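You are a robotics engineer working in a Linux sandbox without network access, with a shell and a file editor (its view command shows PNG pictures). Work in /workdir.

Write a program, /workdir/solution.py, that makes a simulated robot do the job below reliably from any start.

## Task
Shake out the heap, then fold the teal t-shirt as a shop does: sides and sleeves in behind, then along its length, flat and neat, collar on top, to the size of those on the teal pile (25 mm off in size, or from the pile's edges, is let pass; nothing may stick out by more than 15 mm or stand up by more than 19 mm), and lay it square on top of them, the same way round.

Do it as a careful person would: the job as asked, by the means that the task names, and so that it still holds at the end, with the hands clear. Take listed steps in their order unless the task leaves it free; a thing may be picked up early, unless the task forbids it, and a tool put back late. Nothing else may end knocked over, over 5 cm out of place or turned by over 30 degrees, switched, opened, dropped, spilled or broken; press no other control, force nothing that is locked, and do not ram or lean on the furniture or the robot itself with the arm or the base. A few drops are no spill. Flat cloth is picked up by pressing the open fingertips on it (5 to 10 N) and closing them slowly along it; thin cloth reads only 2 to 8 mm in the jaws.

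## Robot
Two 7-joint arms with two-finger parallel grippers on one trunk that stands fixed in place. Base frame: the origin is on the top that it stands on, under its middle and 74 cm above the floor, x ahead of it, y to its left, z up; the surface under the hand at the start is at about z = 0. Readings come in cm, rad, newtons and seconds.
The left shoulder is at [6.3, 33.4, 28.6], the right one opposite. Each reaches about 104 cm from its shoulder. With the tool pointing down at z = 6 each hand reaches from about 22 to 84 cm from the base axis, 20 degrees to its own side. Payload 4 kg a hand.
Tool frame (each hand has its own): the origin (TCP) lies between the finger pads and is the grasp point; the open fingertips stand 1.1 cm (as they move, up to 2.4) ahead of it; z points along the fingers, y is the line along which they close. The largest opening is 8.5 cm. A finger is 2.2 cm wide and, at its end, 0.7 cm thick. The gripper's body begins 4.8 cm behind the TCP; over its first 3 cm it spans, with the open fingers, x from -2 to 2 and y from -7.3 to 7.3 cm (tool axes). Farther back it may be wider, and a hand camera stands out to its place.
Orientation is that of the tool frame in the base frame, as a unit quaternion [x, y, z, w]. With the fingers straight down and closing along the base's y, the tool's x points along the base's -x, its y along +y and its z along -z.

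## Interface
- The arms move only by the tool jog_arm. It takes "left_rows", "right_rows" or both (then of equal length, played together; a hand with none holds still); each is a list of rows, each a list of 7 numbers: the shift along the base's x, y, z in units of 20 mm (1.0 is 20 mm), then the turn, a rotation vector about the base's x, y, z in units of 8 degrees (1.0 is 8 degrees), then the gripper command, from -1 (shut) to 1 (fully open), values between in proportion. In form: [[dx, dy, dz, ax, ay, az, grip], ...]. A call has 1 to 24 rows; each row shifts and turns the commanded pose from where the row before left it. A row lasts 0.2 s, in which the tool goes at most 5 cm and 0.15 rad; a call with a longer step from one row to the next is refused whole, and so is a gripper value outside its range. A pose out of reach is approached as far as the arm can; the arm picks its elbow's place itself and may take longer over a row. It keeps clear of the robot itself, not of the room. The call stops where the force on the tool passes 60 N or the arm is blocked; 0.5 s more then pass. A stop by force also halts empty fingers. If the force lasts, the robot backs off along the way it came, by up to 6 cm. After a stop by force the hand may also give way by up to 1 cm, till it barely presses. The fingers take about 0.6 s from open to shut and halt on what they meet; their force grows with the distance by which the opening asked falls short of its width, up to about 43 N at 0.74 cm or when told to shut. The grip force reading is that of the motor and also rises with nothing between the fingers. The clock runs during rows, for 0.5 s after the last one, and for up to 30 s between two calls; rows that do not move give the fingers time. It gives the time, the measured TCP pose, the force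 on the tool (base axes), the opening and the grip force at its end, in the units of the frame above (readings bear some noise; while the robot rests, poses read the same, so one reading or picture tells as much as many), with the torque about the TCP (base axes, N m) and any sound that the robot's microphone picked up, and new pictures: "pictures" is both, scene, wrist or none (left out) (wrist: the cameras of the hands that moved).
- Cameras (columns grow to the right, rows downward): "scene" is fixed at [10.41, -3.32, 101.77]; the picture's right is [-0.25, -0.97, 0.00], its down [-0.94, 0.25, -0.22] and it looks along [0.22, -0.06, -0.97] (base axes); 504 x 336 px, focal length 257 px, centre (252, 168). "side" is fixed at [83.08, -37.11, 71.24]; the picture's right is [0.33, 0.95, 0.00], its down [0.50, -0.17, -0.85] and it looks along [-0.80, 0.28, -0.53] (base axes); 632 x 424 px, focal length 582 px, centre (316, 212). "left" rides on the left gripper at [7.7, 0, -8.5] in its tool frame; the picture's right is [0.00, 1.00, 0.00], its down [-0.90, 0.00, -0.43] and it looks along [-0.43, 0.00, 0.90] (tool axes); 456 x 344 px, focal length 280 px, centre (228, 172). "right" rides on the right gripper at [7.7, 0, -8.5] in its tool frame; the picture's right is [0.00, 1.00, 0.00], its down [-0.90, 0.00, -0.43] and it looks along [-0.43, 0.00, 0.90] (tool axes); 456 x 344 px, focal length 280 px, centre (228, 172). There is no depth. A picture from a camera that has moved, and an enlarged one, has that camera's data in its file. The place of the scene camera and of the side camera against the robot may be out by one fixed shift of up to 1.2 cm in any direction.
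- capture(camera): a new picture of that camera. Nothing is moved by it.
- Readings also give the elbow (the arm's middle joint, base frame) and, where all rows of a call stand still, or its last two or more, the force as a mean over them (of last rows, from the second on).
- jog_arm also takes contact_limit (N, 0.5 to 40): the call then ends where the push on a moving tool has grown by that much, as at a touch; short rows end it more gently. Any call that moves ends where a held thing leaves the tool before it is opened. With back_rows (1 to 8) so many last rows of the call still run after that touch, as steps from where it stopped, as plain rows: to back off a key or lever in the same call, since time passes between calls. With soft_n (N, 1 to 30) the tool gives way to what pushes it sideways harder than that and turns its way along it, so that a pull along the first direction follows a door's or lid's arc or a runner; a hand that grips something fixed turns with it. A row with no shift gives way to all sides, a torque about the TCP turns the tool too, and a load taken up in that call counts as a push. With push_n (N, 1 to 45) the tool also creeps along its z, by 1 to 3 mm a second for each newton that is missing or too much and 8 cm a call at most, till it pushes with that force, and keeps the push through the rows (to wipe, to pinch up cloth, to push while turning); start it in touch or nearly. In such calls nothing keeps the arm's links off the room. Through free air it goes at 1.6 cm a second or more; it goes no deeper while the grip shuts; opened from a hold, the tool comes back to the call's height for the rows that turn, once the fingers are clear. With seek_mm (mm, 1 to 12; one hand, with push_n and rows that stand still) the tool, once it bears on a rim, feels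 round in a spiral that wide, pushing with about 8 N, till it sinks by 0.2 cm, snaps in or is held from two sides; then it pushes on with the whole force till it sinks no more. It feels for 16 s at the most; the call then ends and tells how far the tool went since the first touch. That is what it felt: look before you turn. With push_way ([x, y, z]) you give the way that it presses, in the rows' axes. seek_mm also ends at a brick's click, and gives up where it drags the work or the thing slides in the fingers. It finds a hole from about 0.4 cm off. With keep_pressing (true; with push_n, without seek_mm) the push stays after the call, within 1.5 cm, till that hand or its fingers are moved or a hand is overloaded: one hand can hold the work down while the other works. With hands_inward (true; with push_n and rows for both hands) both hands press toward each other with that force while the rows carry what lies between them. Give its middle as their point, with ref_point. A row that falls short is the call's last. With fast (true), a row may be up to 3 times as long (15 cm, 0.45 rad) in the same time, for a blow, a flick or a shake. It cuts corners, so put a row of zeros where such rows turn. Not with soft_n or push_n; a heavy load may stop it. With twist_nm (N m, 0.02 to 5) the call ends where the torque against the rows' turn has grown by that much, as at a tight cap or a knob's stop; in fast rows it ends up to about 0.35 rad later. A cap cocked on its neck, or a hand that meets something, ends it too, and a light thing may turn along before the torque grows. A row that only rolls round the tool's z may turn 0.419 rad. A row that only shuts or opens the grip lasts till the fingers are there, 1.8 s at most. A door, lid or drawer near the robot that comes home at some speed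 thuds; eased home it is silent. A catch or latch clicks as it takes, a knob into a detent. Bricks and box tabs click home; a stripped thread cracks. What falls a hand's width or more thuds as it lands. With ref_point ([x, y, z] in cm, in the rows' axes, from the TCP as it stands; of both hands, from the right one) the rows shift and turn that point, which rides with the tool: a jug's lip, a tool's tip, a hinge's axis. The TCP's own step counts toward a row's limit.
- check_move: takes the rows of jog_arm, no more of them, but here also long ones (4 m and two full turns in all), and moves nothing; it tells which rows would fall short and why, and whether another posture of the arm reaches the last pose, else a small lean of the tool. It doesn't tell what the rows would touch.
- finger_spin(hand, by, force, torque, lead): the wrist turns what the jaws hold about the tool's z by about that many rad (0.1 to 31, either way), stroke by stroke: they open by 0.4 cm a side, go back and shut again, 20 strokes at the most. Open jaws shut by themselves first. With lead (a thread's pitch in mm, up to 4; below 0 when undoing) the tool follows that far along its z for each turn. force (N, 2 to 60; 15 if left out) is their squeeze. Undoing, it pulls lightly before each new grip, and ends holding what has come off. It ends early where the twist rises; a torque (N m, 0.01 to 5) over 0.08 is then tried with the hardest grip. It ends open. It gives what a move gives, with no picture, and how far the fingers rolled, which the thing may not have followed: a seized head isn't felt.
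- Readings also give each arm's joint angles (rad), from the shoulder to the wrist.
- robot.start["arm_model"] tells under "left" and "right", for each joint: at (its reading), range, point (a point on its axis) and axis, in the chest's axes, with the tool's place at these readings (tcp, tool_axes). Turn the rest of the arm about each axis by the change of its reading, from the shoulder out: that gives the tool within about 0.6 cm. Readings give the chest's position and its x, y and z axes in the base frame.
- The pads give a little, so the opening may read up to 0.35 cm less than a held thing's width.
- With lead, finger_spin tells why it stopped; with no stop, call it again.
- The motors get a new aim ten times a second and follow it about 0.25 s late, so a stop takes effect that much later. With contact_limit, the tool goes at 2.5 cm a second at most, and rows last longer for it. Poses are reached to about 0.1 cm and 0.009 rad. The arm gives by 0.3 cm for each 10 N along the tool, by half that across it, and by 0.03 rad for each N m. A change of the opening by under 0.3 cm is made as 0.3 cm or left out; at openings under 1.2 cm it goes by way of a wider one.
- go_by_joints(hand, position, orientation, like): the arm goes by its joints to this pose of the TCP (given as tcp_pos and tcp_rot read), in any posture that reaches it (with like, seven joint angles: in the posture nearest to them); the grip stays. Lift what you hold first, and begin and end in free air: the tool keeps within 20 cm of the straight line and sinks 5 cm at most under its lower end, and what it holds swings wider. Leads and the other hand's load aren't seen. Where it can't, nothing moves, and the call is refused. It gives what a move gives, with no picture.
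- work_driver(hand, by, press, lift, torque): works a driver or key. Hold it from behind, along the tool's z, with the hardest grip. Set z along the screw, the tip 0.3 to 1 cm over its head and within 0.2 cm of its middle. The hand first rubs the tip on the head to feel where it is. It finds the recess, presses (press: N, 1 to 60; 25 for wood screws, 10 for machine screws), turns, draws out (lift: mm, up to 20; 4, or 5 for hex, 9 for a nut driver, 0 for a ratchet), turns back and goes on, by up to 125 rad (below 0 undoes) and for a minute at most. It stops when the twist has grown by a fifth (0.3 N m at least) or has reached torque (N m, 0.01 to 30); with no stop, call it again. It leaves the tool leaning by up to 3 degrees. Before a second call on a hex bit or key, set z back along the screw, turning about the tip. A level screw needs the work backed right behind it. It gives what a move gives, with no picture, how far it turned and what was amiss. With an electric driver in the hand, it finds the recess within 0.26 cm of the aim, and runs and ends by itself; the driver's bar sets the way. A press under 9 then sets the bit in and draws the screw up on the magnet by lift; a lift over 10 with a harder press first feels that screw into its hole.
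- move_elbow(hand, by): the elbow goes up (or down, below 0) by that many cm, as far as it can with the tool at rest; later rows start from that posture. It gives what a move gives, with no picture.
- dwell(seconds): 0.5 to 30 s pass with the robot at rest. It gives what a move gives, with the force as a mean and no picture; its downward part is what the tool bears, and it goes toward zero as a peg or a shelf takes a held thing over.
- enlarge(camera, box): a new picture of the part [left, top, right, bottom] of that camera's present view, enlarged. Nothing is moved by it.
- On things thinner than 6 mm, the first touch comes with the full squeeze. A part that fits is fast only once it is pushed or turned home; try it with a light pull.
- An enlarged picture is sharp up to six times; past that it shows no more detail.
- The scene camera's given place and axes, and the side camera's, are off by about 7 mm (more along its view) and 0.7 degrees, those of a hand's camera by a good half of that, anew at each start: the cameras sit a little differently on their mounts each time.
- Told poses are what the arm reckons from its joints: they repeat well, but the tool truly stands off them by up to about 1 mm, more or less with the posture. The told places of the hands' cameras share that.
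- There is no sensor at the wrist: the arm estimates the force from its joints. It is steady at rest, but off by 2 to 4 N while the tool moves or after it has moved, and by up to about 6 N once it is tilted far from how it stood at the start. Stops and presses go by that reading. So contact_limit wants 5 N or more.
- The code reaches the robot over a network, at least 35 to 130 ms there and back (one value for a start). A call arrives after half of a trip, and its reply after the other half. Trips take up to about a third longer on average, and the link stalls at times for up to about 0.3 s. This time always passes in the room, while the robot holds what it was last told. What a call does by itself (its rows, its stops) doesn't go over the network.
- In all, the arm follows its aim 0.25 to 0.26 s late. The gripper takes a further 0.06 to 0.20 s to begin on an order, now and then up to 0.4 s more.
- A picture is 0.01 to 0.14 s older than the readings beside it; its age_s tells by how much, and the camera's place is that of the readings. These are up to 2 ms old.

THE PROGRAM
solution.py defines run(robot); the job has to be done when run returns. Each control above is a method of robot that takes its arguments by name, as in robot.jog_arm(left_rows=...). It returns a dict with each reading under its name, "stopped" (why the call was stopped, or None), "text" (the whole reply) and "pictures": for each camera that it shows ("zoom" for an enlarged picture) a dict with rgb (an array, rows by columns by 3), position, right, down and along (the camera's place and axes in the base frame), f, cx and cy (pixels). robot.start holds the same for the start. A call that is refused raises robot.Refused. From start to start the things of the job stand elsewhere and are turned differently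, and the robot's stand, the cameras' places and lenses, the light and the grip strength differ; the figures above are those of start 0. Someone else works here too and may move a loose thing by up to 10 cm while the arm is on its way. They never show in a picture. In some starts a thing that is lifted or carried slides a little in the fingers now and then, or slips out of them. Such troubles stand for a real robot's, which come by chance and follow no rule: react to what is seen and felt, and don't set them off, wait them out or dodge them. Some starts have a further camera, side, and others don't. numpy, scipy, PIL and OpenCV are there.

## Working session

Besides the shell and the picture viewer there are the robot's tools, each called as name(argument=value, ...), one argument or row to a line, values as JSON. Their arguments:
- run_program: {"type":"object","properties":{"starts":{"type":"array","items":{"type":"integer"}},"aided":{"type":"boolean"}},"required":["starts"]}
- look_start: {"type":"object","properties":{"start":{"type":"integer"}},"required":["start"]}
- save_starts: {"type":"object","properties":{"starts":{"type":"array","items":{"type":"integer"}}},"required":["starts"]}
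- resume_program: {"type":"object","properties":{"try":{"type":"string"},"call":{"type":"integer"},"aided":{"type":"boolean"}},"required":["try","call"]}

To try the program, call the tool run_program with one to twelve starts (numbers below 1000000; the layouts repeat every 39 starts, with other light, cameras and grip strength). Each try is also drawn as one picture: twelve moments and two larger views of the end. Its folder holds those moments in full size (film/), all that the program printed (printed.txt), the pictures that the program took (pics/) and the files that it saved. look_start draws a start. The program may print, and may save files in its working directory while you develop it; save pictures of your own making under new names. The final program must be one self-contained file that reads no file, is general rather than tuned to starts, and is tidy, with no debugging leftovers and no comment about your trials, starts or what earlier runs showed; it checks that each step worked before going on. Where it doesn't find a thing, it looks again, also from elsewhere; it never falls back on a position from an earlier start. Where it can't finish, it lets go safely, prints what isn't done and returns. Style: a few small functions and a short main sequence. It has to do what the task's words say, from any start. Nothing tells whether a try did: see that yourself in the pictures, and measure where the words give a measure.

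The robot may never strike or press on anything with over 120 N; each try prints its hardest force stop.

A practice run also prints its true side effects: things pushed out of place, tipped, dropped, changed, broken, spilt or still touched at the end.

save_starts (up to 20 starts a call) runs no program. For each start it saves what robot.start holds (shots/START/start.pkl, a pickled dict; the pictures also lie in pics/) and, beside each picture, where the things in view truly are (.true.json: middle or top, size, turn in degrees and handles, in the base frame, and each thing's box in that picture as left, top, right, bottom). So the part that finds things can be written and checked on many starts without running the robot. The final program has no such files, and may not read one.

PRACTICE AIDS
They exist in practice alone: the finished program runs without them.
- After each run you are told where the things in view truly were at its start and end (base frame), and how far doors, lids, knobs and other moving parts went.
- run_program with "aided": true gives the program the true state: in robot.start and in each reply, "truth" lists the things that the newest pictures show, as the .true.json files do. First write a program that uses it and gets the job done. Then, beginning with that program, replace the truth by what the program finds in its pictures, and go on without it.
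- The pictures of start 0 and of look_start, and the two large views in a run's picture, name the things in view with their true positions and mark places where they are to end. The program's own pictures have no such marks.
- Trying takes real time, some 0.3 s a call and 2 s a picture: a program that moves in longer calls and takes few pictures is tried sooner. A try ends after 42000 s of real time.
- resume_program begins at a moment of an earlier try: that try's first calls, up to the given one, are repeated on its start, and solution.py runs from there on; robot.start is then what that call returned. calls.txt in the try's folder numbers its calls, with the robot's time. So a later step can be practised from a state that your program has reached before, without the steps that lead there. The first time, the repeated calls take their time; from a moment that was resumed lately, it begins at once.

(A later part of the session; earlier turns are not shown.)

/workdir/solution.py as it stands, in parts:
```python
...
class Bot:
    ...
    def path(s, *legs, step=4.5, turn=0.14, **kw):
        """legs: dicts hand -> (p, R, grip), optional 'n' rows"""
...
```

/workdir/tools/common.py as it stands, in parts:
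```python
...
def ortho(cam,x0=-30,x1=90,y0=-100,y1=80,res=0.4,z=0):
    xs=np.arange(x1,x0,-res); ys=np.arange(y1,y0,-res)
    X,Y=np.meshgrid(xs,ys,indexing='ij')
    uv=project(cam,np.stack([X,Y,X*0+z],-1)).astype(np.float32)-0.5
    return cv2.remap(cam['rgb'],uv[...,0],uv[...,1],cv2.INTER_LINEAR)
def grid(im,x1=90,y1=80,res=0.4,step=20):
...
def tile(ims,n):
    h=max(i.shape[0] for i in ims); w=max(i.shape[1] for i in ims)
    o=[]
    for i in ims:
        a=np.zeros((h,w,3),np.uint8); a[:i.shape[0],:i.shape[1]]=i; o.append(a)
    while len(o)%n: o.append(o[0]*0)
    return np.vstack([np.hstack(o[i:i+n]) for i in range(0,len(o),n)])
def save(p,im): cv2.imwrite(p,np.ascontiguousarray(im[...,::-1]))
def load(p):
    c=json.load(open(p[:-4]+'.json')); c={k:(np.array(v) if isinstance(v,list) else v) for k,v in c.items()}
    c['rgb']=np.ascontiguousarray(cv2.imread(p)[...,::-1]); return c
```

View /workdir/view/a.png

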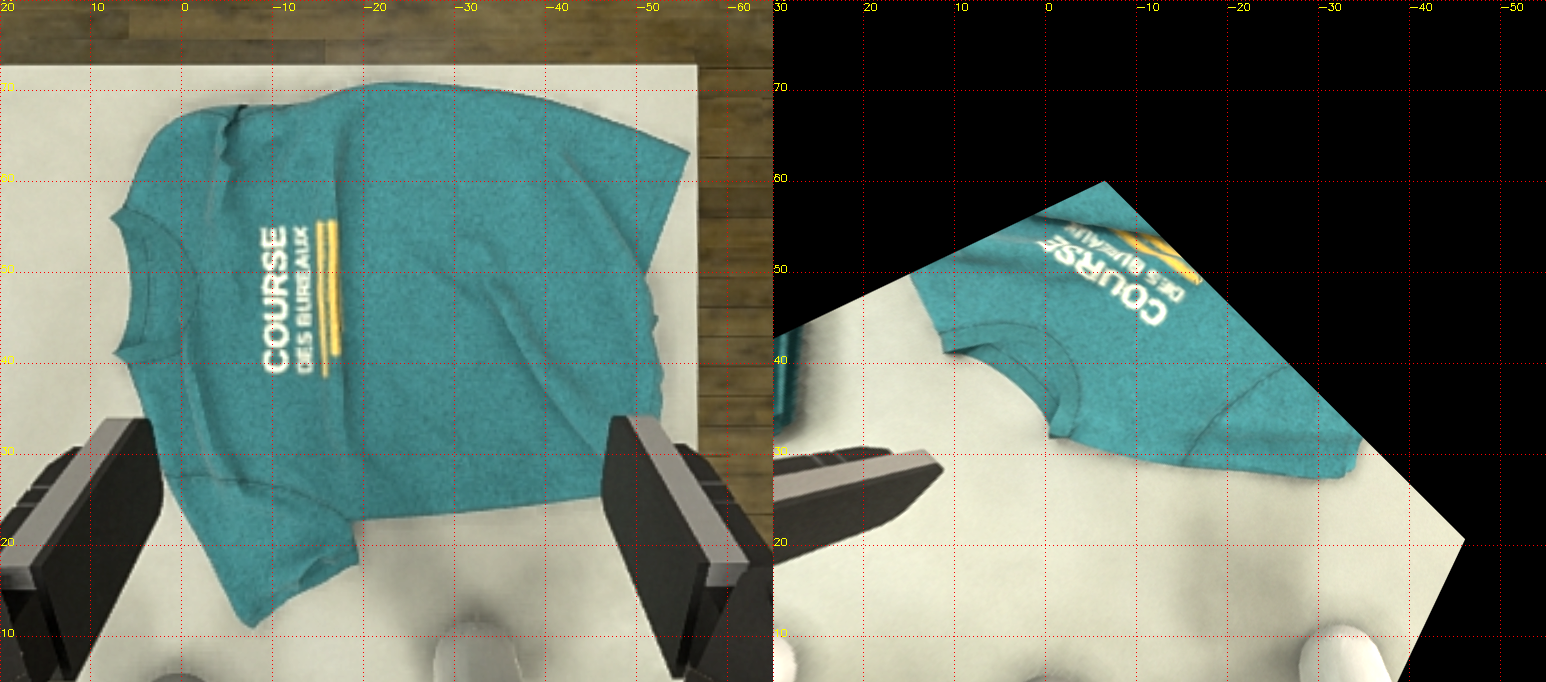

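```bash
cd /workdir; ls; ls runs | head -80; cat src/base.py; cat src/e3.py
```

```text
pics
runs
shots
solution.py
src
start0
tools
view
002_start1
004_start0
005_start1
005_start16
005_start30
006_start0
006_start1
006_start12
006_start16
006_start23
006_start28
006_start3
006_start34
006_start5
006_start6
006_start7
006_start9
import time
import numpy as np, cv2
from scipy.spatial.transform import Rotation as Rot, Slerp

HANDS = ("left", "right")
SIDE = {"left": 1, "right": -1}
LIM = np.array([3.05, 2.19, 3.05, 2.53, 3.05, 2.04, 3.05])

def unit(v):
    v = np.asarray(v, float)
    return v / (np.linalg.norm(v) + 1e-12)

def tool(z, y):
    z = unit(z); y = np.asarray(y, float); y = unit(y - z * (y @ z))
    return Rot.from_matrix(np.column_stack([np.cross(y, z), y, z]))

def toolx(z, x):
    return tool(z, np.cross(z, x))

def hd(deg):
    a = np.radians(deg); return np.array([np.cos(a), np.sin(a), 0])

def down(cam=0.0):
    """fingers down, camera on the side of heading cam"""
    return toolx([0, 0, -1], hd(cam))

def rz(a): return np.array([[np.cos(a), -np.sin(a), 0], [np.sin(a), np.cos(a), 0], [0, 0, 1]])
def ry(a): return np.array([[np.cos(a), 0, np.sin(a)], [0, 1, 0], [-np.sin(a), 0, np.cos(a)]])

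def posture(h, p, R):
    s = SIDE[h]; M = R.as_matrix()
    w = np.asarray(p, float) - 30.95 * M[:, 2] - [6, 33 * s, 28.57]
    d = np.linalg.norm(w); a, b = 42.08, 31.44
    az = np.arctan2(w[1], w[0])
    q4 = np.pi - np.arccos(np.clip((a * a + b * b - d * d) / (2 * a * b), -1, 1))
    q2 = np.arccos(w[2] / d) - np.arccos(np.clip((a * a + d * d - b * b) / (2 * a * d), -1, 1))
    N = (rz(az) @ ry(q2 + q4)).T @ M @ rz(np.pi)
    q6 = np.arccos(np.clip(N[2, 2], -1, 1)); q5 = np.arctan2(N[1, 2], N[0, 2]); q7 = np.arctan2(N[2, 1], -N[2, 0])
    if abs(q5) > 2.2:
        q6 = -q6; q5 -= np.pi * np.sign(q5); q7 -= np.pi * np.sign(q7)
    return np.array([-s * az, q2, 0, q4, s * q5, q6, s * q7])

def margin(h, p, R):
    q = posture(h, p, R)
    return min((LIM - abs(q)).min(), q[3] - 0.3)

def aim(h, p, cam, want=0):
    """fingers as nearly down (or at tilt want) as the arm can hold them at p"""
    e = unit([p[0] - 6, p[1] - 33 * SIDE[h], 0]); axis = np.cross(e, [0, 0, 1]); best = None
    for tilt in sorted(range(-60, 125, 4), key=lambda t: abs(t - want)):
        R = Rot.from_rotvec(axis * np.radians(tilt)) * down(cam)
        q = posture(h, p, R); m = min(2.36 - q[3], q[3] - 0.55, 1.86 - abs(q[5]), q[1] + 0.8)
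        if m >= 0: return R
        if best is None or m > best[0]: best = (m, R)
    return best[1]

def gw(w): return float(np.clip(w / 4.25 - 1, -1, 1))

def L(*a):
    with open("log.txt", "a") as f: print(*a, file=f)

class Bot:
    def __init__(s, robot):
        s.r = robot; s.s = robot.start; s.t0 = time.time(); s.truth = None; s.n = -1
        s.grip = {h: (-1.0 if s.s[h + "_grasp_force"] > 10 or s.s[h + "_width"] < 1.2 else gw(s.s[h + "_width"])) for h in HANDS}
        s.note(s.s)
    def note(s, r):
        s.n += 1
        if r.get("stopped"): L("  !! call", s.n, r["stopped"])
        for t in r.get("truth", []) or []:
            if t["name"] == "teal t-shirt": s.truth = t
    def pos(s, h): return np.array(s.s[h + "_tcp_pos"], float)
    def rot(s, h): return Rot.from_quat(s.s[h + "_tcp_rot"])
    def log(s, tag):
        r = s.s
        L(f"[{tag}] call={s.n} t={r['t']} real={time.time()-s.t0:.0f}" + (f" STOP {r['stopped']}" if r['stopped'] else ""))
        for h in HANDS:
            L("   ", h[0], r[h + "_tcp_pos"], "F", r[h + "_force"], "w", r[h + "_width"], r[h + "_grasp_force"], np.round(r[h + "_joint angles"],1).tolist())
    def tr(s):
        t = s.truth
        if t: L("    T", t["own_corners"], "neck", t["neck"], "open", t["lies_open"], "top", t["top_z"], {k:v for k,v in t.items() if k not in ("own_corners","neck","lies_open","top_z","name","box","corners","centre")})
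    def go(s, h, p, R):
        if not isinstance(R, Rot): R = aim(h, p, R)
        s.s = s.r.go_by_joints(hand=h, position=list(map(float, p)), orientation=R.as_quat().tolist(), like=posture(h, p, R).tolist())
        s.note(s.s)
    def jog(s, rows, **kw):
        s.s = s.r.jog_arm(**{h + "_rows": [list(map(float, x)) for x in v] for h, v in rows.items()}, **kw)
        for h, v in rows.items(): s.grip[h] = v[-1][6]
        s.note(s.s)
        return s.s
    def path(s, *legs, step=4.5, turn=0.14, **kw):
        """legs: dicts hand -> (p, R, grip), optional 'n' rows"""
        hands = [h for h in HANDS if any(h in l for l in legs)]
        cur = {h: (s.pos(h), s.rot(h), s.grip[h]) for h in hands}; rows = {h: [] for h in hands}
        for l in legs:
            n = l.get("n", 1); d = {}
            for h in hands:
                g = list(l.get(h, ())) + [None] * 3
                p, R, w = [c if x is None else x for x, c in zip(g, cur[h])]
                if not isinstance(R, Rot): R = aim(h, p, R)
                p = np.asarray(p, float); dp = p - cur[h][0]; dr = (R * cur[h][1].inv()).as_rotvec()
                d[h] = (dp, dr, cur[h][2], w); cur[h] = (p, R, w)
                n = max(n, int(np.ceil(np.linalg.norm(dp) / l.get("step", step))), int(np.ceil(np.linalg.norm(dr) / l.get("turn", turn))))
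            for h, (dp, dr, w0, w1) in d.items():
                rows[h] += [[*(dp / n / 2), *(np.degrees(dr) / n / 8), w0 + (w1 - w0) * (i + 1) / n] for i in range(n)]
        N = len(rows[hands[0]])
        for i in range(0, N, 24):
            s.jog({h: rows[h][i:i + 24] for h in hands}, **kw)
            if s.s["stopped"]: break
        return s.s
    def cap(s, c, tag="x"):
        r = s.r.capture(camera=c); s.note(r)
        s.keep(r["pictures"][c], tag + "_" + c)
        return r["pictures"][c]
    def keep(s, pic, tag):
        import pickle
        pickle.dump(dict(pic=pic, truth=s.truth, state={k: v for k, v in s.s.items() if k not in ("pictures", "text")}), open(f"p{s.n:03d}_{tag}.pkl", "wb"))
    def zoom(s, c, box):
        r = s.r.enlarge(camera=c, box=[int(x) for x in box]); s.note(r)
        return r["pictures"]["zoom"]

def look(h, eye, at, up=(0, 0, 1)):
    """TCP pose that puts the hand camera at eye, looking at a point"""
    al = unit(np.asarray(at, float) - eye); dn = -np.asarray(up, float); dn = unit(dn - al * (dn @ al))
    C = np.column_stack([np.cross(dn, al), dn, al])
    T = np.column_stack([[0, 1, 0], [-0.9023, 0, -0.4311], [-0.4311, 0, 0.9023]])
    R = Rot.from_matrix(C @ T.T)
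    return np.asarray(eye, float) - R.apply([7.7, 0, -8.5]), R
def tipz(w): return 1.1 + 1.3 * np.sqrt(max(0, 1 - (w / 8.5) ** 2))

def pinch(b, h, P, R, w, n=4, force=7):
    P = np.array([P[0], P[1], 0.0])
    b.path({h: (P + [0, 0, 9], R, gw(w))}, {h: (P + [0, 0, tipz(w) + 1.0],), "step": 3}); b.log("near")
    b.jog({h: [[0, 0, 0, 0, 0, 0, g] for g in np.linspace(gw(w), -1, n + 1)[1:]]}, push_n=force); b.log("shut")

def shake(b, hands, d, n=2):
    d = np.array(d) / 2
    seq = [d, 0 * d, -d, 0 * d] * n
    b.jog({h: [[*x, 0, 0, 0, -1] for x in seq] for h in hands}, fast=True)

def shots(b, tag, cams=("scene", "side")):
    for c in cams: b.cap(c, tag)
    b.log(tag); b.tr()

def run(robot):
    b = Bot(robot); sid = ident(robot); k = STARTS.index(sid); b.log(f"start {sid} k={k}"); b.tr()
    t = b.truth; c = np.array(t["centre"]); S = np.array(t["own_corners"][2])
    d = unit((S - c) * [1, 1, 0]); P = (S - 1.5 * d) * [1, 1, 0]
    cam = np.degrees(np.arctan2(d[1], d[0]))
    while cam > 60: cam -= 180
    RA = toolx([0.2, 1, 0], [0, 0, -1])
    b.go("right", [45, -50, 45], 0)
    b.go("right", [54, -38, 27], RA)
    b.go("left", P + [0, 0, 25], cam)
    pinch(b, "left", P, None, 5.0)
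    b.path({"left": (P + [0, 0, 20],)}, {"left": ([42, -2, 60], -40)}, {"left": ([48, -6, 99], -40)}); b.log("lift")
    shake(b, ["left"], [0, 0, -9]); shots(b, "hang", ("right",))
    b.path({"right": ([42, -36, 27],)}); shots(b, "hang2", ("right",))
    T = np.array(min(b.truth["own_corners"], key=lambda p: p[2]))
    G = T + [0, 0, 1.5]; z = RA.apply([0, 0, 1])
    b.path({"right": (G - 12 * z,)}); shots(b, "pre", ("right",))
    G = G + 0.5 * z
    b.path({"right": (G,), "step": 3}, {"right": (G + [0, 0, 0.1], None, -1), "n": 3}, {"right": (G + [0, 0, 0.2], None, -1), "n": 2}); shots(b, "got", ("right",))
    span = [68, 70, 66][k % 3]
    b.path({"left": ([40, 4, 80], -10), "right": ([42, -33, 42], toolx([0.4, 0.8, -1], [0, -1, 0]))},
           {"left": ([28, 18, 54], 20), "right": ([28, 18 - span, 52], -90)}); shots(b, "diag")
    shake(b, HANDS, [0, 0, -6], 1); shots(b, "diag2")
    b.path({"left": ([32, 18, 44], 20), "right": ([32, 18 - span, 44], -90)}, {"left": ([62, 18, 14], 20), "right": ([62, 18 - span, 14], -90)}); shots(b, "laid")
    b.path({"left": ([62, 18, 14.2], None, 1), "n": 2}, {"left": ([55, 10, 26], 0)}, {"left": ([32, -18, 32], -45)}); shots(b, "see", ("left", "scene"))
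    S = np.array(b.truth["own_corners"][3]); d = unit((S - b.truth["centre"]) * [1, 1, 0])
    cam = np.degrees(np.arctan2(-d[1], -d[0]))
    if cam > 50: cam -= 180
    P = S - 1.5 * d; P[2] = 0
    pinch(b, "left", P, cam, 5.0)
    span = [44, 46, 42, 48][k % 4]
    yl = -3
    b.path({"left": (P + [3, 3, 18], cam), "right": ([55, -52, 22], -90)}, {"left": ([40, yl, 74], 0), "right": ([40, yl - span, 66], -90)}); shots(b, "s1")
    shake(b, HANDS, [0, 0, -8], 2); shots(b, "s1b")
    step = [4.5, 3.0][k // 6]
    if k % 2 == 0:
        b.path({"left": ([22, yl, 72], 0), "right": ([25, yl - span, 61], -90)},
               {"left": ([50, yl, 40], 0), "right": ([48, yl - span, 33], -90), "step": step},
               {"left": ([80, yl, 8], 0), "right": ([72, yl - span, 5], -90), "step": step})
    else:
        b.path({"left": ([74, yl, 60], 0), "right": ([72, yl - span, 50], -90)},
               {"left": ([40, yl, 20], 0), "right": ([48, yl - span, 14], -90), "step": step},
               {"left": ([16, yl - 4, 9], 0), "right": ([26, yl - span - 4, 4], -90), "step": step})
    shots(b, "flat")
    pl, pr = b.pos("left"), b.pos("right")
    b.path({"left": (pl + [0, 0, 0.1], None, 1), "right": (pr + [0, 0, 0.1], None, 1), "n": 3}, {"left": (pl + [0, 2, 15],), "right": (pr + [0, -2, 15],)})
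    b.path({"left": ([40, 0, 30], 0), "right": ([42, -40, 30], -45)}, {"left": ([40, 35, 40], 0)})
    b.go("right", *look("right", [48, -25, 70], [44, -25, 0], [1, 0, 0])); shots(b, "top", ("right", "scene", "side"))
```

```bash
cd /workdir; cat tools/common.py tools/pk.py tools/fake.py tools/lg.py; cat src/ident.py; head -c 1500 src/st.py; cat shots/0/pics/*scene.true.json | head -120
```

```text
import pickle, numpy as np, cv2, json
def project(cam,P):
    P=np.asarray(P,float)-np.asarray(cam['position'])
    z=P@np.asarray(cam['along'])
    z=np.where(z>1e-3,z,1e-3)
    return np.stack([cam['cx']+cam['f']*(P@np.asarray(cam['right']))/z, cam['cy']+cam['f']*(P@np.asarray(cam['down']))/z],-1)
def ortho(cam,x0=-30,x1=90,y0=-100,y1=80,res=0.4,z=0):
    xs=np.arange(x1,x0,-res); ys=np.arange(y1,y0,-res)
    X,Y=np.meshgrid(xs,ys,indexing='ij')
    uv=project(cam,np.stack([X,Y,X*0+z],-1)).astype(np.float32)-0.5
    return cv2.remap(cam['rgb'],uv[...,0],uv[...,1],cv2.INTER_LINEAR)
def grid(im,x1=90,y1=80,res=0.4,step=20):
    im=im.copy()
    for x in range(-200,200,step):
        r=int((x1-x)/res)
        if 0<=r<im.shape[0]:
            im[r,::4]=(255,0,0); cv2.putText(im,str(x),(0,r),0,0.35,(255,255,0),1)
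    for y in range(-200,200,step):
        c=int((y1-y)/res)
        if 0<=c<im.shape[1]:
            im[::4,c]=(255,0,0); cv2.putText(im,str(y),(c,10),0,0.35,(255,255,0),1)
    return im
def tile(ims,n):
    h=max(i.shape[0] for i in ims); w=max(i.shape[1] for i in ims)
    o=[]
    for i in ims:
        a=np.zeros((h,w,3),np.uint8); a[:i.shape[0],:i.shape[1]]=i; o.append(a)
    while len(o)%n: o.append(o[0]*0)
    return np.vstack([np.hstack(o[i:i+n]) for i in range(0,len(o),n)])
def save(p,im): cv2.imwrite(p,np.ascontiguousarray(im[...,::-1]))
def load(p):
    c=json.load(open(p[:-4]+'.json')); c={k:(np.array(v) if isinstance(v,list) else v) for k,v in c.items()}
    c['rgb']=np.ascontiguousarray(cv2.imread(p)[...,::-1]); return c
import sys,glob,os; sys.path.insert(0,'tools')
from common import *
# usage: pk.py out ncol scale mode pattern...   mode: raw | ortho
out,n,sc,mode=sys.argv[1],int(sys.argv[2]),float(sys.argv[3]),sys.argv[4]
ims=[]
key=lambda f:(f.split('/')[1].split('_')[0],int(f.split('/')[1].split('start')[-1].split('_')[0]) if 'start' in f.split('/')[1] else 0,f)
for pat in sys.argv[5:]:
    for f in sorted(glob.glob(pat),key=key):
        d=pickle.load(open(f,'rb')); c=d['pic']; t=d['truth']
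        pts=(t['own_corners']+[t['neck']]) if t else []
        if mode=='ortho':
            res=0.25/sc; im=ortho(c,0,85,-75,35,res); uv=[((35-p[1])/res,(85-p[0])/res) for p in pts]
            im=grid(im,85,35,res)
        else:
            k=sc*456/c['rgb'].shape[1]
            im=np.ascontiguousarray(cv2.resize(c['rgb'],None,fx=k,fy=k,interpolation=cv2.INTER_AREA)); uv=[project(c,p)*k for p in pts]
        for i,p in enumerate(uv):
            if np.abs(p).max()<3000: cv2.circle(im,(int(p[0]),int(p[1])),2,[(255,0,0),(255,128,0),(255,0,255),(80,80,255),(255,255,255)][i],-1)
        cv2.putText(im,f.split('/')[1].split('start')[-1]+' '+os.path.basename(f)[1:-4],(3,24),0,0.45,(255,255,0),1)
        ims.append(im)
save(out,tile(ims,n))
"""kinematic dry run: checks that code runs and poses have margin"""
import sys,pickle,numpy as np,os
os.makedirs('/tmp/dry',exist_ok=True)
src=open('solution.py').read(); sid=int(sys.argv[1])
d=pickle.load(open(f'shots/{sid}/start.pkl','rb'))
import json; tr=json.load(open(f'shots/{sid}/pics/000_scene.true.json'))['things']
os.chdir('/tmp/dry'); open('log.txt','w')
G={}; exec(src,G); Rot=G['Rot']
class R:
    class Refused(Exception): pass
    def __init__(s): s.start=dict(d,truth=tr); s.s=dict(s.start); s.t=0
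    def out(s): s.s=dict(s.s,t=round(s.t,1)); return s.s
    def chk(s,h):
        p,R=s.s[h+'_tcp_pos'],Rot.from_quat(s.s[h+'_tcp_rot']); q=G['posture'](h,p,R); m=G['margin'](h,p,R); s.s[h+'_joint angles']=q.tolist()
        if m<0.03: print('low margin',round(s.t,1),h,np.round(p,0),np.round(q,2))
    def go_by_joints(s,hand,position,orientation,like=None):
        s.s=dict(s.s); s.s[hand+'_tcp_pos']=position; s.s[hand+'_tcp_rot']=orientation; s.t+=4; s.chk(hand); return s.out()
    def jog_arm(s,**k):
        s.s=dict(s.s)
        for h in ('left','right'):
            rows=k.get(h+'_rows') or []
            assert len(rows)<=24
            for r in rows:
                r=np.array(r); f=3 if k.get('fast') else 1
                assert np.linalg.norm(r[:3])*2<=5*f and np.radians(np.linalg.norm(r[3:6])*8)<=0.15*f and -1<=r[6]<=1,r
                s.s[h+'_tcp_pos']=(np.array(s.s[h+'_tcp_pos'])+2*r[:3]).round(3).tolist()
                s.s[h+'_tcp_rot']=(Rot.from_rotvec(np.radians(8*r[3:6]))*Rot.from_quat(s.s[h+'_tcp_rot'])).as_quat().tolist(); s.chk(h)
                s.s[h+'_width']=max(0.4,(r[6]+1)*4.25)
            if rows: n=len(rows)
        s.t+=0.5+0.2*n; return s.out()
    def capture(s,camera): return s.out()
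    def dwell(s,seconds): s.t+=seconds; return s.out()
r=R(); G['run'](r); print('time',r.t)
import sys,re,glob
# lg.py run tag hand
run,tags=sys.argv[1],sys.argv[2].split(',')
for f in sorted(glob.glob(f'runs/{run}*/log.txt'),key=lambda f:int(re.findall(r'\d+',f)[1])):
    L=open(f).read().split('\n'); prev=0; o=[]
    for i,l in enumerate(L):
        m=re.match(r'\[(\S+).*\] call=(\d+) t=([\d.]+)',l)
        if m:
            t=float(m[3])
            if m[1] in tags:
                w=[re.search(r'w ([\d.-]+) ([\d.-]+)',L[i+k]).groups() for k in (1,2)]
                o.append(f"{m[1]} dt={t-prev:.1f} L{w[0][0]}/{w[0][1]} R{w[1][0]}/{w[1][1]}")
            prev=t
    print(f.split('/')[1][4:],' | '.join(o))
TAB = {0: [45.85, 3.22, 42.8, -45.82], 1: [43.41, 15.15, 43.07, -16.12], 2: [36.86, 39.98, 37.59, 1.73], 3: [43.07, 33.29, 36.89, -7.21], 4: [43.82, 13.88, 49.22, -23.18], 5: [49.42, 37.08, 45.38, -7.46], 6: [42.96, 43.7, 45.31, -8.19], 7: [41.95, 18.85, 43.34, -15.34], 8: [45.74, 4.85, 39.75, -23.18], 9: [54.08, 5.15, 47.2, -26.95], 10: [54.32, 1.07, 42.46, -49.26], 11: [45.81, -3.98, 42.53, -46.04], 12: [43.65, 14.51, 43.44, -15.19], 13: [54.33, -2.36, 51.03, -52.29], 14: [45.88, -2.32, 44.43, -46.37], 15: [39.38, 23.8, 37.31, -4.86], 16: [40.93, 20.89, 48.79, -24.1], 17: [42.51, 17.5, 48.9, -23.66], 18: [53.99, 5.89, 41.99, -40.49], 19: [44.72, 43.97, 37.62, -0.09], 20: [36.62, 8.64, 39.6, -23.52], 21: [45.56, -6.23, 48.21, -48.0], 22: [45.79, -4.6, 42.93, -54.49], 23: [54.35, 0.28, 45.16, -43.51], 24: [44.61, 11.06, 36.22, -28.39], 25: [45.74, 4.62, 47.58, -39.05], 26: [40.21, 36.51, 37.62, -1.16], 27: [45.91, -2.25, 38.53, -49.43], 28: [53.94, 6.87, 36.43, -28.15], 29: [45.34, 7.81, 45.01, -30.49], 30: [44.05, 13.21, 41.05, -20.75], 31: [54.22, 4.1, 36.91, -27.52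], 32: [42.21, 18.1, 41.51, -19.69], 33: [42.32, 17.95, 48.9, -23.71], 34: [45.65, 5.14, 48.44, -45.26], 35: [44.32, 12.06, 52.16, -40.94], 36: [45.34, 7.88, 33.53, -31.49], 37: [43.29, 15.58, 43.01, -16.27], 38: [45.95, 0.2, 40.59, -43.33]}
def ident(robot):
    s = robot.start; v = np.array(s["left_tcp_pos"][:2] + s["right_tcp_pos"][:2])
    return min(TAB, key=lambda i: np.linalg.norm(v - TAB[i]))
STARTS=[1,3,5,6,7,9,12,16,23,0,28,34]
{"time_s": 0.0, "things": [{"name": "teal t-shirt", "centre": [18.2, -11.7, 4.4], "corners": [[26.0, -20.1, 0.3], [26.8, 2.0, 0.7], [11.3, -0.4, 0.2], [10.8, -18.2, 6.2]], "top_z": 14.5, "own_corners": [[27.6, -12.3, 0.4], [16.8, -13.4, 0.2], [28.1, -0.2, 1.2], [24.0, -18.6, 0.1]], "lies_open": 0.12, "neck": [7.7, -6.9, 0.4], "box": [231, 176, 297, 234]}, {"name": "folded teal t-shirt", "centre": [36.9, 24.4, 2.9], "size": [28.6, 37.2, 2.0], "yaw": 90.0, "tilt": 0, "foot_top_z": [2.0, 3.9], "box": [127, 130, 210, 230]}, {"name": "folded teal t-shirt", "centre": [35.1, 25.3, 0.9], "size": [28.6, 37.2, 2.0], "yaw": 87.0, "tilt": 0, "foot_top_z": [-0.4, 2.2], "box": [135, 136, 208, 231]}]}
```

View /workdir/start0/pics/000_scene.png

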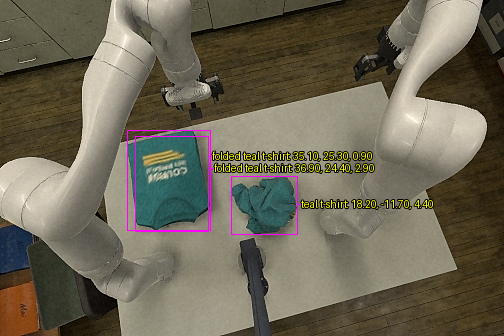

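```bash
cd /workdir; ls view runs/006_start6; python tools/pk.py view/a.png 4 0.9 ortho 'runs/006*/*top_right.pkl'; python tools/pk.py view/b.png 4 0.9 ortho 'runs/006*/*see_scene.pkl'; cat runs/006_start6/calls.txt | cut -c1-200
```

```text
runs/006_start6:
calls.txt
film
film.png
log.txt
p009_hang_right.pkl
p011_hang2_right.pkl
p013_pre_right.pkl
p015_got_right.pkl
p017_diag_scene.pkl
p018_diag_side.pkl
p020_diag2_scene.pkl
p021_diag2_side.pkl
p023_laid_scene.pkl
p024_laid_side.pkl
p026_see_left.pkl
p027_see_scene.pkl
p031_s1_scene.pkl
p032_s1_side.pkl
p034_s1b_scene.pkl
p035_s1b_side.pkl
p038_flat_scene.pkl
p039_flat_side.pkl
p043_top_right.pkl
p044_top_scene.pkl
p045_top_side.pkl
pics
printed.txt
solution.py

view:
a.png
b.png
o0.png
o1.png
sheet0.png
sheet1.png
sheet2.png
sheet3.png
1 6.7 s go_by_joints
2 10.9 s go_by_joints
3 14.9 s go_by_joints
4 16.7 s jog_arm
5 25.7 s jog_arm
6 31.2 s jog_arm
7 32.2 s jog_arm
8 36.1 s jog_arm
9 36.2 s capture
10 37.5 s jog_arm
11 37.6 s capture
12 39.2 s jog_arm
13 39.3 s capture
14 48.3 s jog_arm
15 48.4 s capture
16 52.5 s jog_arm
17 52.6 s capture
18 52.8 s capture
19 54.3 s jog_arm
20 54.4 s capture
21 54.5 s capture
22 57.9 s jog_arm
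23 58.0 s capture
24 58.0 s capture
25 61.7 s jog_arm
26 61.8 s capture
27 61.9 s capture
28 65.1 s jog_arm
29 73.3 s jog_arm
30 77.6 s jog_arm
31 77.7 s capture
32 77.8 s capture
33 81.2 s jog_arm
34 81.3 s capture
35 81.4 s capture
36 86.8 s jog_arm
37 88.8 s jog_arm
38 88.9 s capture
39 89.0 s capture
40 92.4 s jog_arm
41 96.8 s jog_arm
42 100.3 s go_by_joints
43 100.4 s capture
44 100.5 s capture
45 100.6 s capture
```

View /workdir/view/a.png

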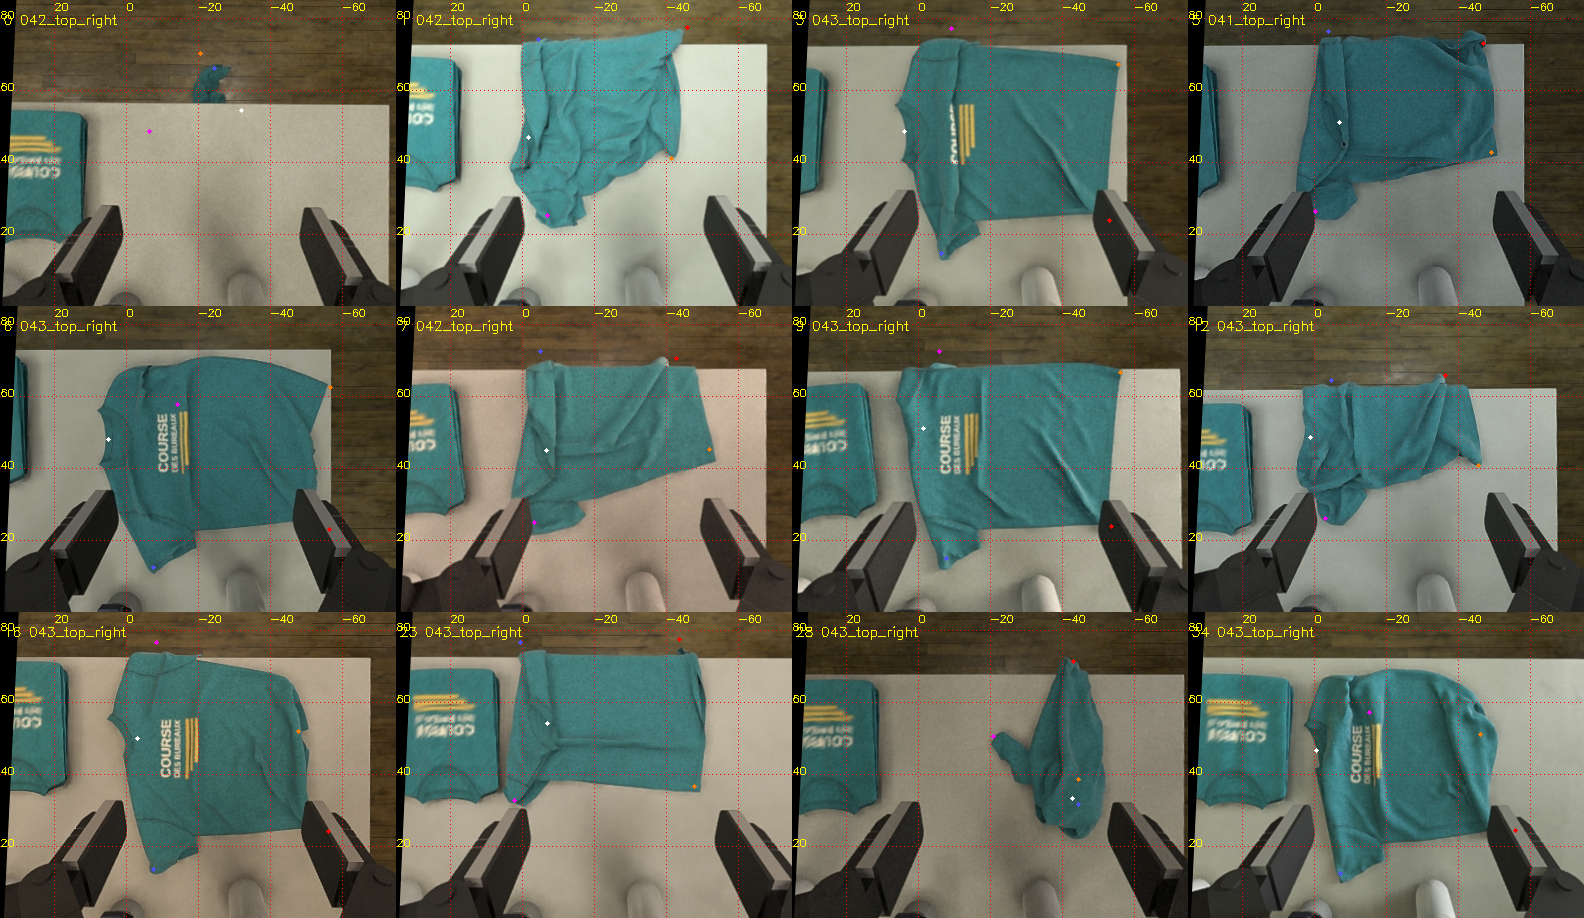

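View /workdir/view/b.png

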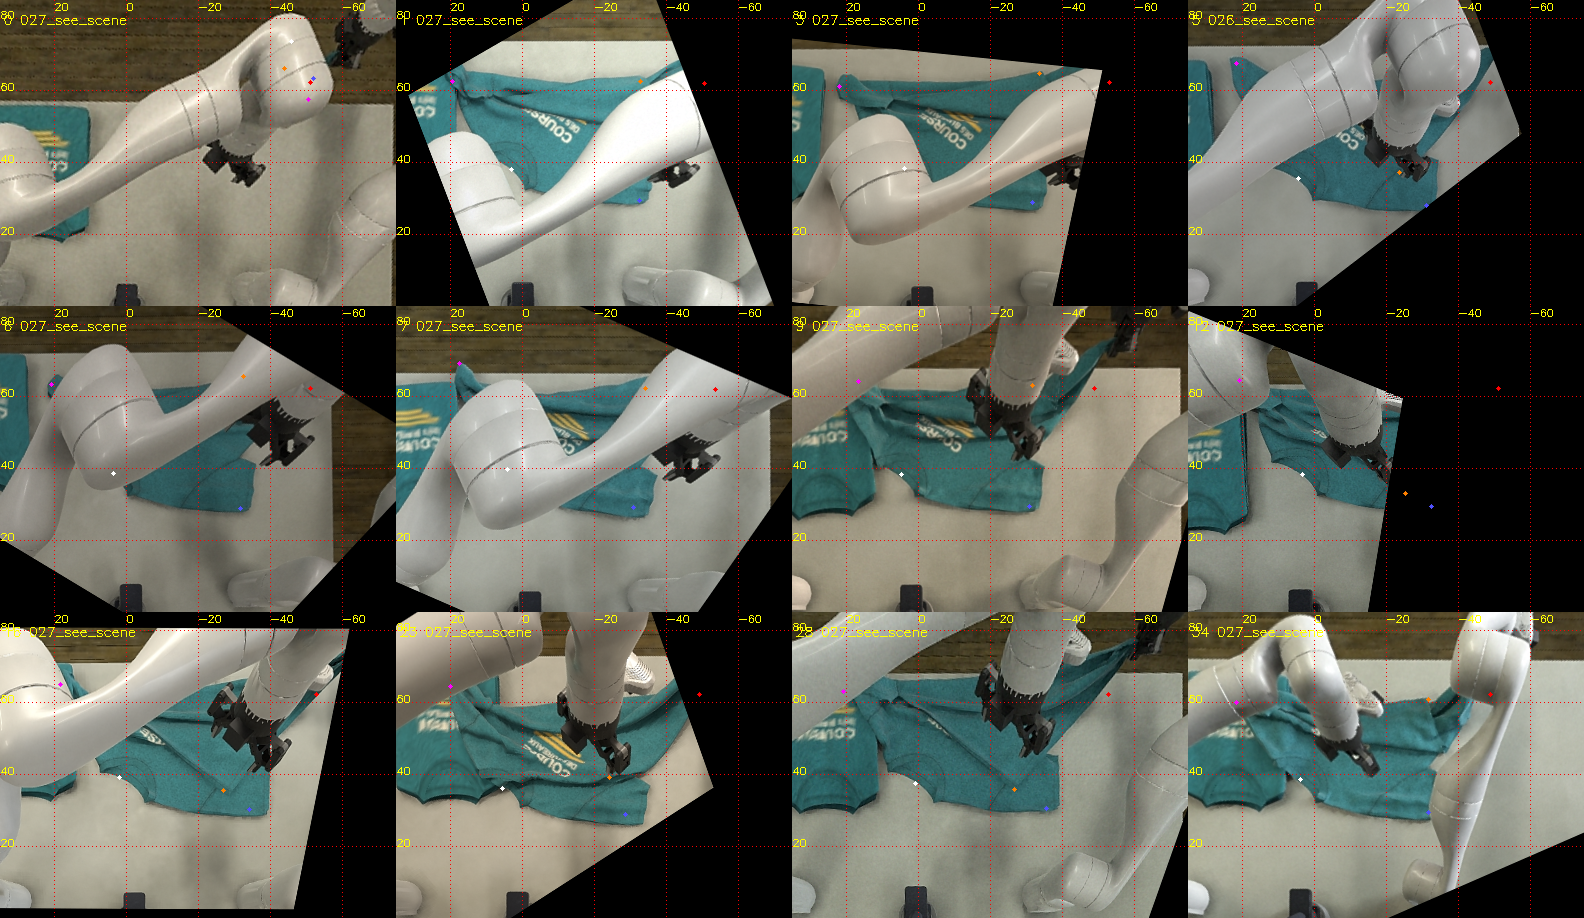

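```bash
cd /workdir; cat > /tmp/a.py <<'E'
import sys; sys.path.insert(0,'tools')
from common import *
import glob
ims=[]
for f,box in [('runs/006_start6/p043_top_right.pkl',(5,78,-62,15)),('runs/006_start9/p043_top_right.pkl',(5,78,-62,15))]:
    d=pickle.load(open(f,'rb')); c=d['pic']; t=d['truth']; res=0.1
    im=ortho(c,*box,res); im=grid(im,box[1],box[3],res,10)
    for p in t['own_corners']+[t['neck']]:
        cv2.circle(im,(int((box[3]-p[1])/res),int((box[1]-p[0])/res)),3,(255,255,255),-1)
    print(t); ims.append(im)
save('view/a.png',tile(ims,2))
E
python /tmp/a.py; grep -n "push_n" runs/00[245]*/solution.py | cut -c1-260 | sort -u -k2 | head -20; python - <<'E'
import json,glob
for s in range(39):
    t=json.load(open(f'/workdir/shots/{s}/pics/000_scene.true.json'))['things']
    p=[x for x in t if x['name'].startswith('folded')]
    h=[x for x in t if x['name']=='teal t-shirt']
    print(s,[(x['centre'][:2],x['yaw']) for x in p[:1]],[x['centre'][:2] for x in h],end=' | ' if s%2==0 else '\n')
E
```

```text
{'name': 'teal t-shirt', 'centre': [44.8, -23.0, 0.6], 'corners': [[23.0, -56.6, 1.6], [62.5, -56.9, 0.7], [64.7, 1.3, 0.4], [10.3, -8.6, 0.8]], 'top_z': 3.7, 'own_corners': [[22.8, -56.4, 0.4], [62.5, -56.9, 0.7], [57.7, -14.3, 0.1], [12.5, -7.5, 1.0]], 'lies_open': 0.79, 'neck': [47.8, 4.9, 0.2]}
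{'name': 'teal t-shirt', 'centre': [46.6, -20.9, -0.4], 'corners': [[24.1, -54.9, 0.3], [66.8, -56.3, 0.3], [68.3, 3.5, -0.3], [13.2, -6.7, 0.3]], 'top_z': 3.2, 'own_corners': [[23.8, -53.7, 0.2], [66.6, -56.3, 1.6], [72.4, -5.9, -13.4], [14.8, -7.9, 2.1]], 'lies_open': 0.78, 'neck': [50.9, -1.5, 0.2]}
runs/005_start1/solution.py:124:    b.jog({"left": [[0, 0, 0, 0, 0, 0, g] for g in np.linspace(gw(w), -1, 7)[1:]]}, push_n=7); b.log("shut"); b.cap("left")
0 [([36.9, 24.4], 90.0)] [[18.2, -11.7]] | 1 [([50.3, 30.3], 89.0)] [[26.4, -3.8]]
2 [([46.4, 39.9], 94.0)] [[21.3, 5.7]] | 3 [([48.7, 39.5], 86.0)] [[27.3, 5.2]]
4 [([46.4, 29.7], 90.0)] [[29.0, -6.5]] | 5 [([48.3, 39.8], 94.0)] [[35.9, 4.1]]
6 [([52.2, 39.5], 91.0)] [[25.0, 5.4]] | 7 [([44.4, 30.3], 96.0)] [[21.0, -4.1]]
8 [] [[57.8, -12.2]] | 9 [([44.9, 25.1], 96.0)] [[24.8, -9.6]]
10 [([41.9, 19.5], 92.0)] [[23.7, -15.8]] | 11 [([50.7, 22.2], 96.0)] [[57.7, -27.2]]
12 [([40.0, 30.3], 93.0)] [[25.8, -6.4]] | 13 [([49.8, 22.4], 97.0)] [[53.2, -28.8]]
14 [([48.7, 23.4], 91.0)] [[53.2, -28.9]] | 15 [([47.2, 34.5], 91.0)] [[26.1, 0.1]]
16 [([52.2, 29.5], 91.0)] [[31.6, -6.3]] | 17 [([49.2, 29.3], 84.0)] [[30.1, -5.1]]
18 [([48.9, 20.0], 90.0)] [[27.8, -16.2]] | 19 [([41.4, 40.4], 93.0)] [[17.0, 4.4]]
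20 [([46.5, 25.2], 91.0)] [[21.6, -11.3]] | 21 [([39.0, 20.0], 86.0)] [[22.0, -16.5]]
22 [([40.2, 19.7], 90.0)] [[23.0, -16.1]] | 23 [([50.3, 20.2], 92.0)] [[34.7, -15.7]]
24 [([44.6, 23.8], 87.0)] [[26.8, -11.7]] | 25 [] [[48.2, -13.9]]
26 [([50.7, 39.2], 89.0)] [[26.1, 4.7]] | 27 [([40.9, 19.7], 93.0)] [[19.4, -16.4]]
28 [([47.2, 24.5], 91.0)] [[24.2, -10.3]] | 29 [([45.2, 25.0], 95.0)] [[28.7, -11.4]]
30 [([48.3, 29.9], 81.0)] [[28.5, -6.2]] | 31 [([41.3, 25.3], 92.0)] [[17.0, -10.0]]
32 [([47.2, 29.5], 91.0)] [[21.8, -6.3]] | 33 [([40.5, 29.3], 89.0)] [[19.6, -5.0]]
34 [([48.9, 19.9], 88.0)] [[29.7, -15.2]] | 35 [([47.2, 24.5], 91.0)] [[27.8, -11.1]]
36 [([52.2, 19.8], 92.0)] [[29.3, -16.4]] | 37 [([42.2, 29.5], 91.0)] [[22.5, -5.5]]
38 [([49.1, 19.2], 84.0)] [[32.4, -15.5]] | 
```

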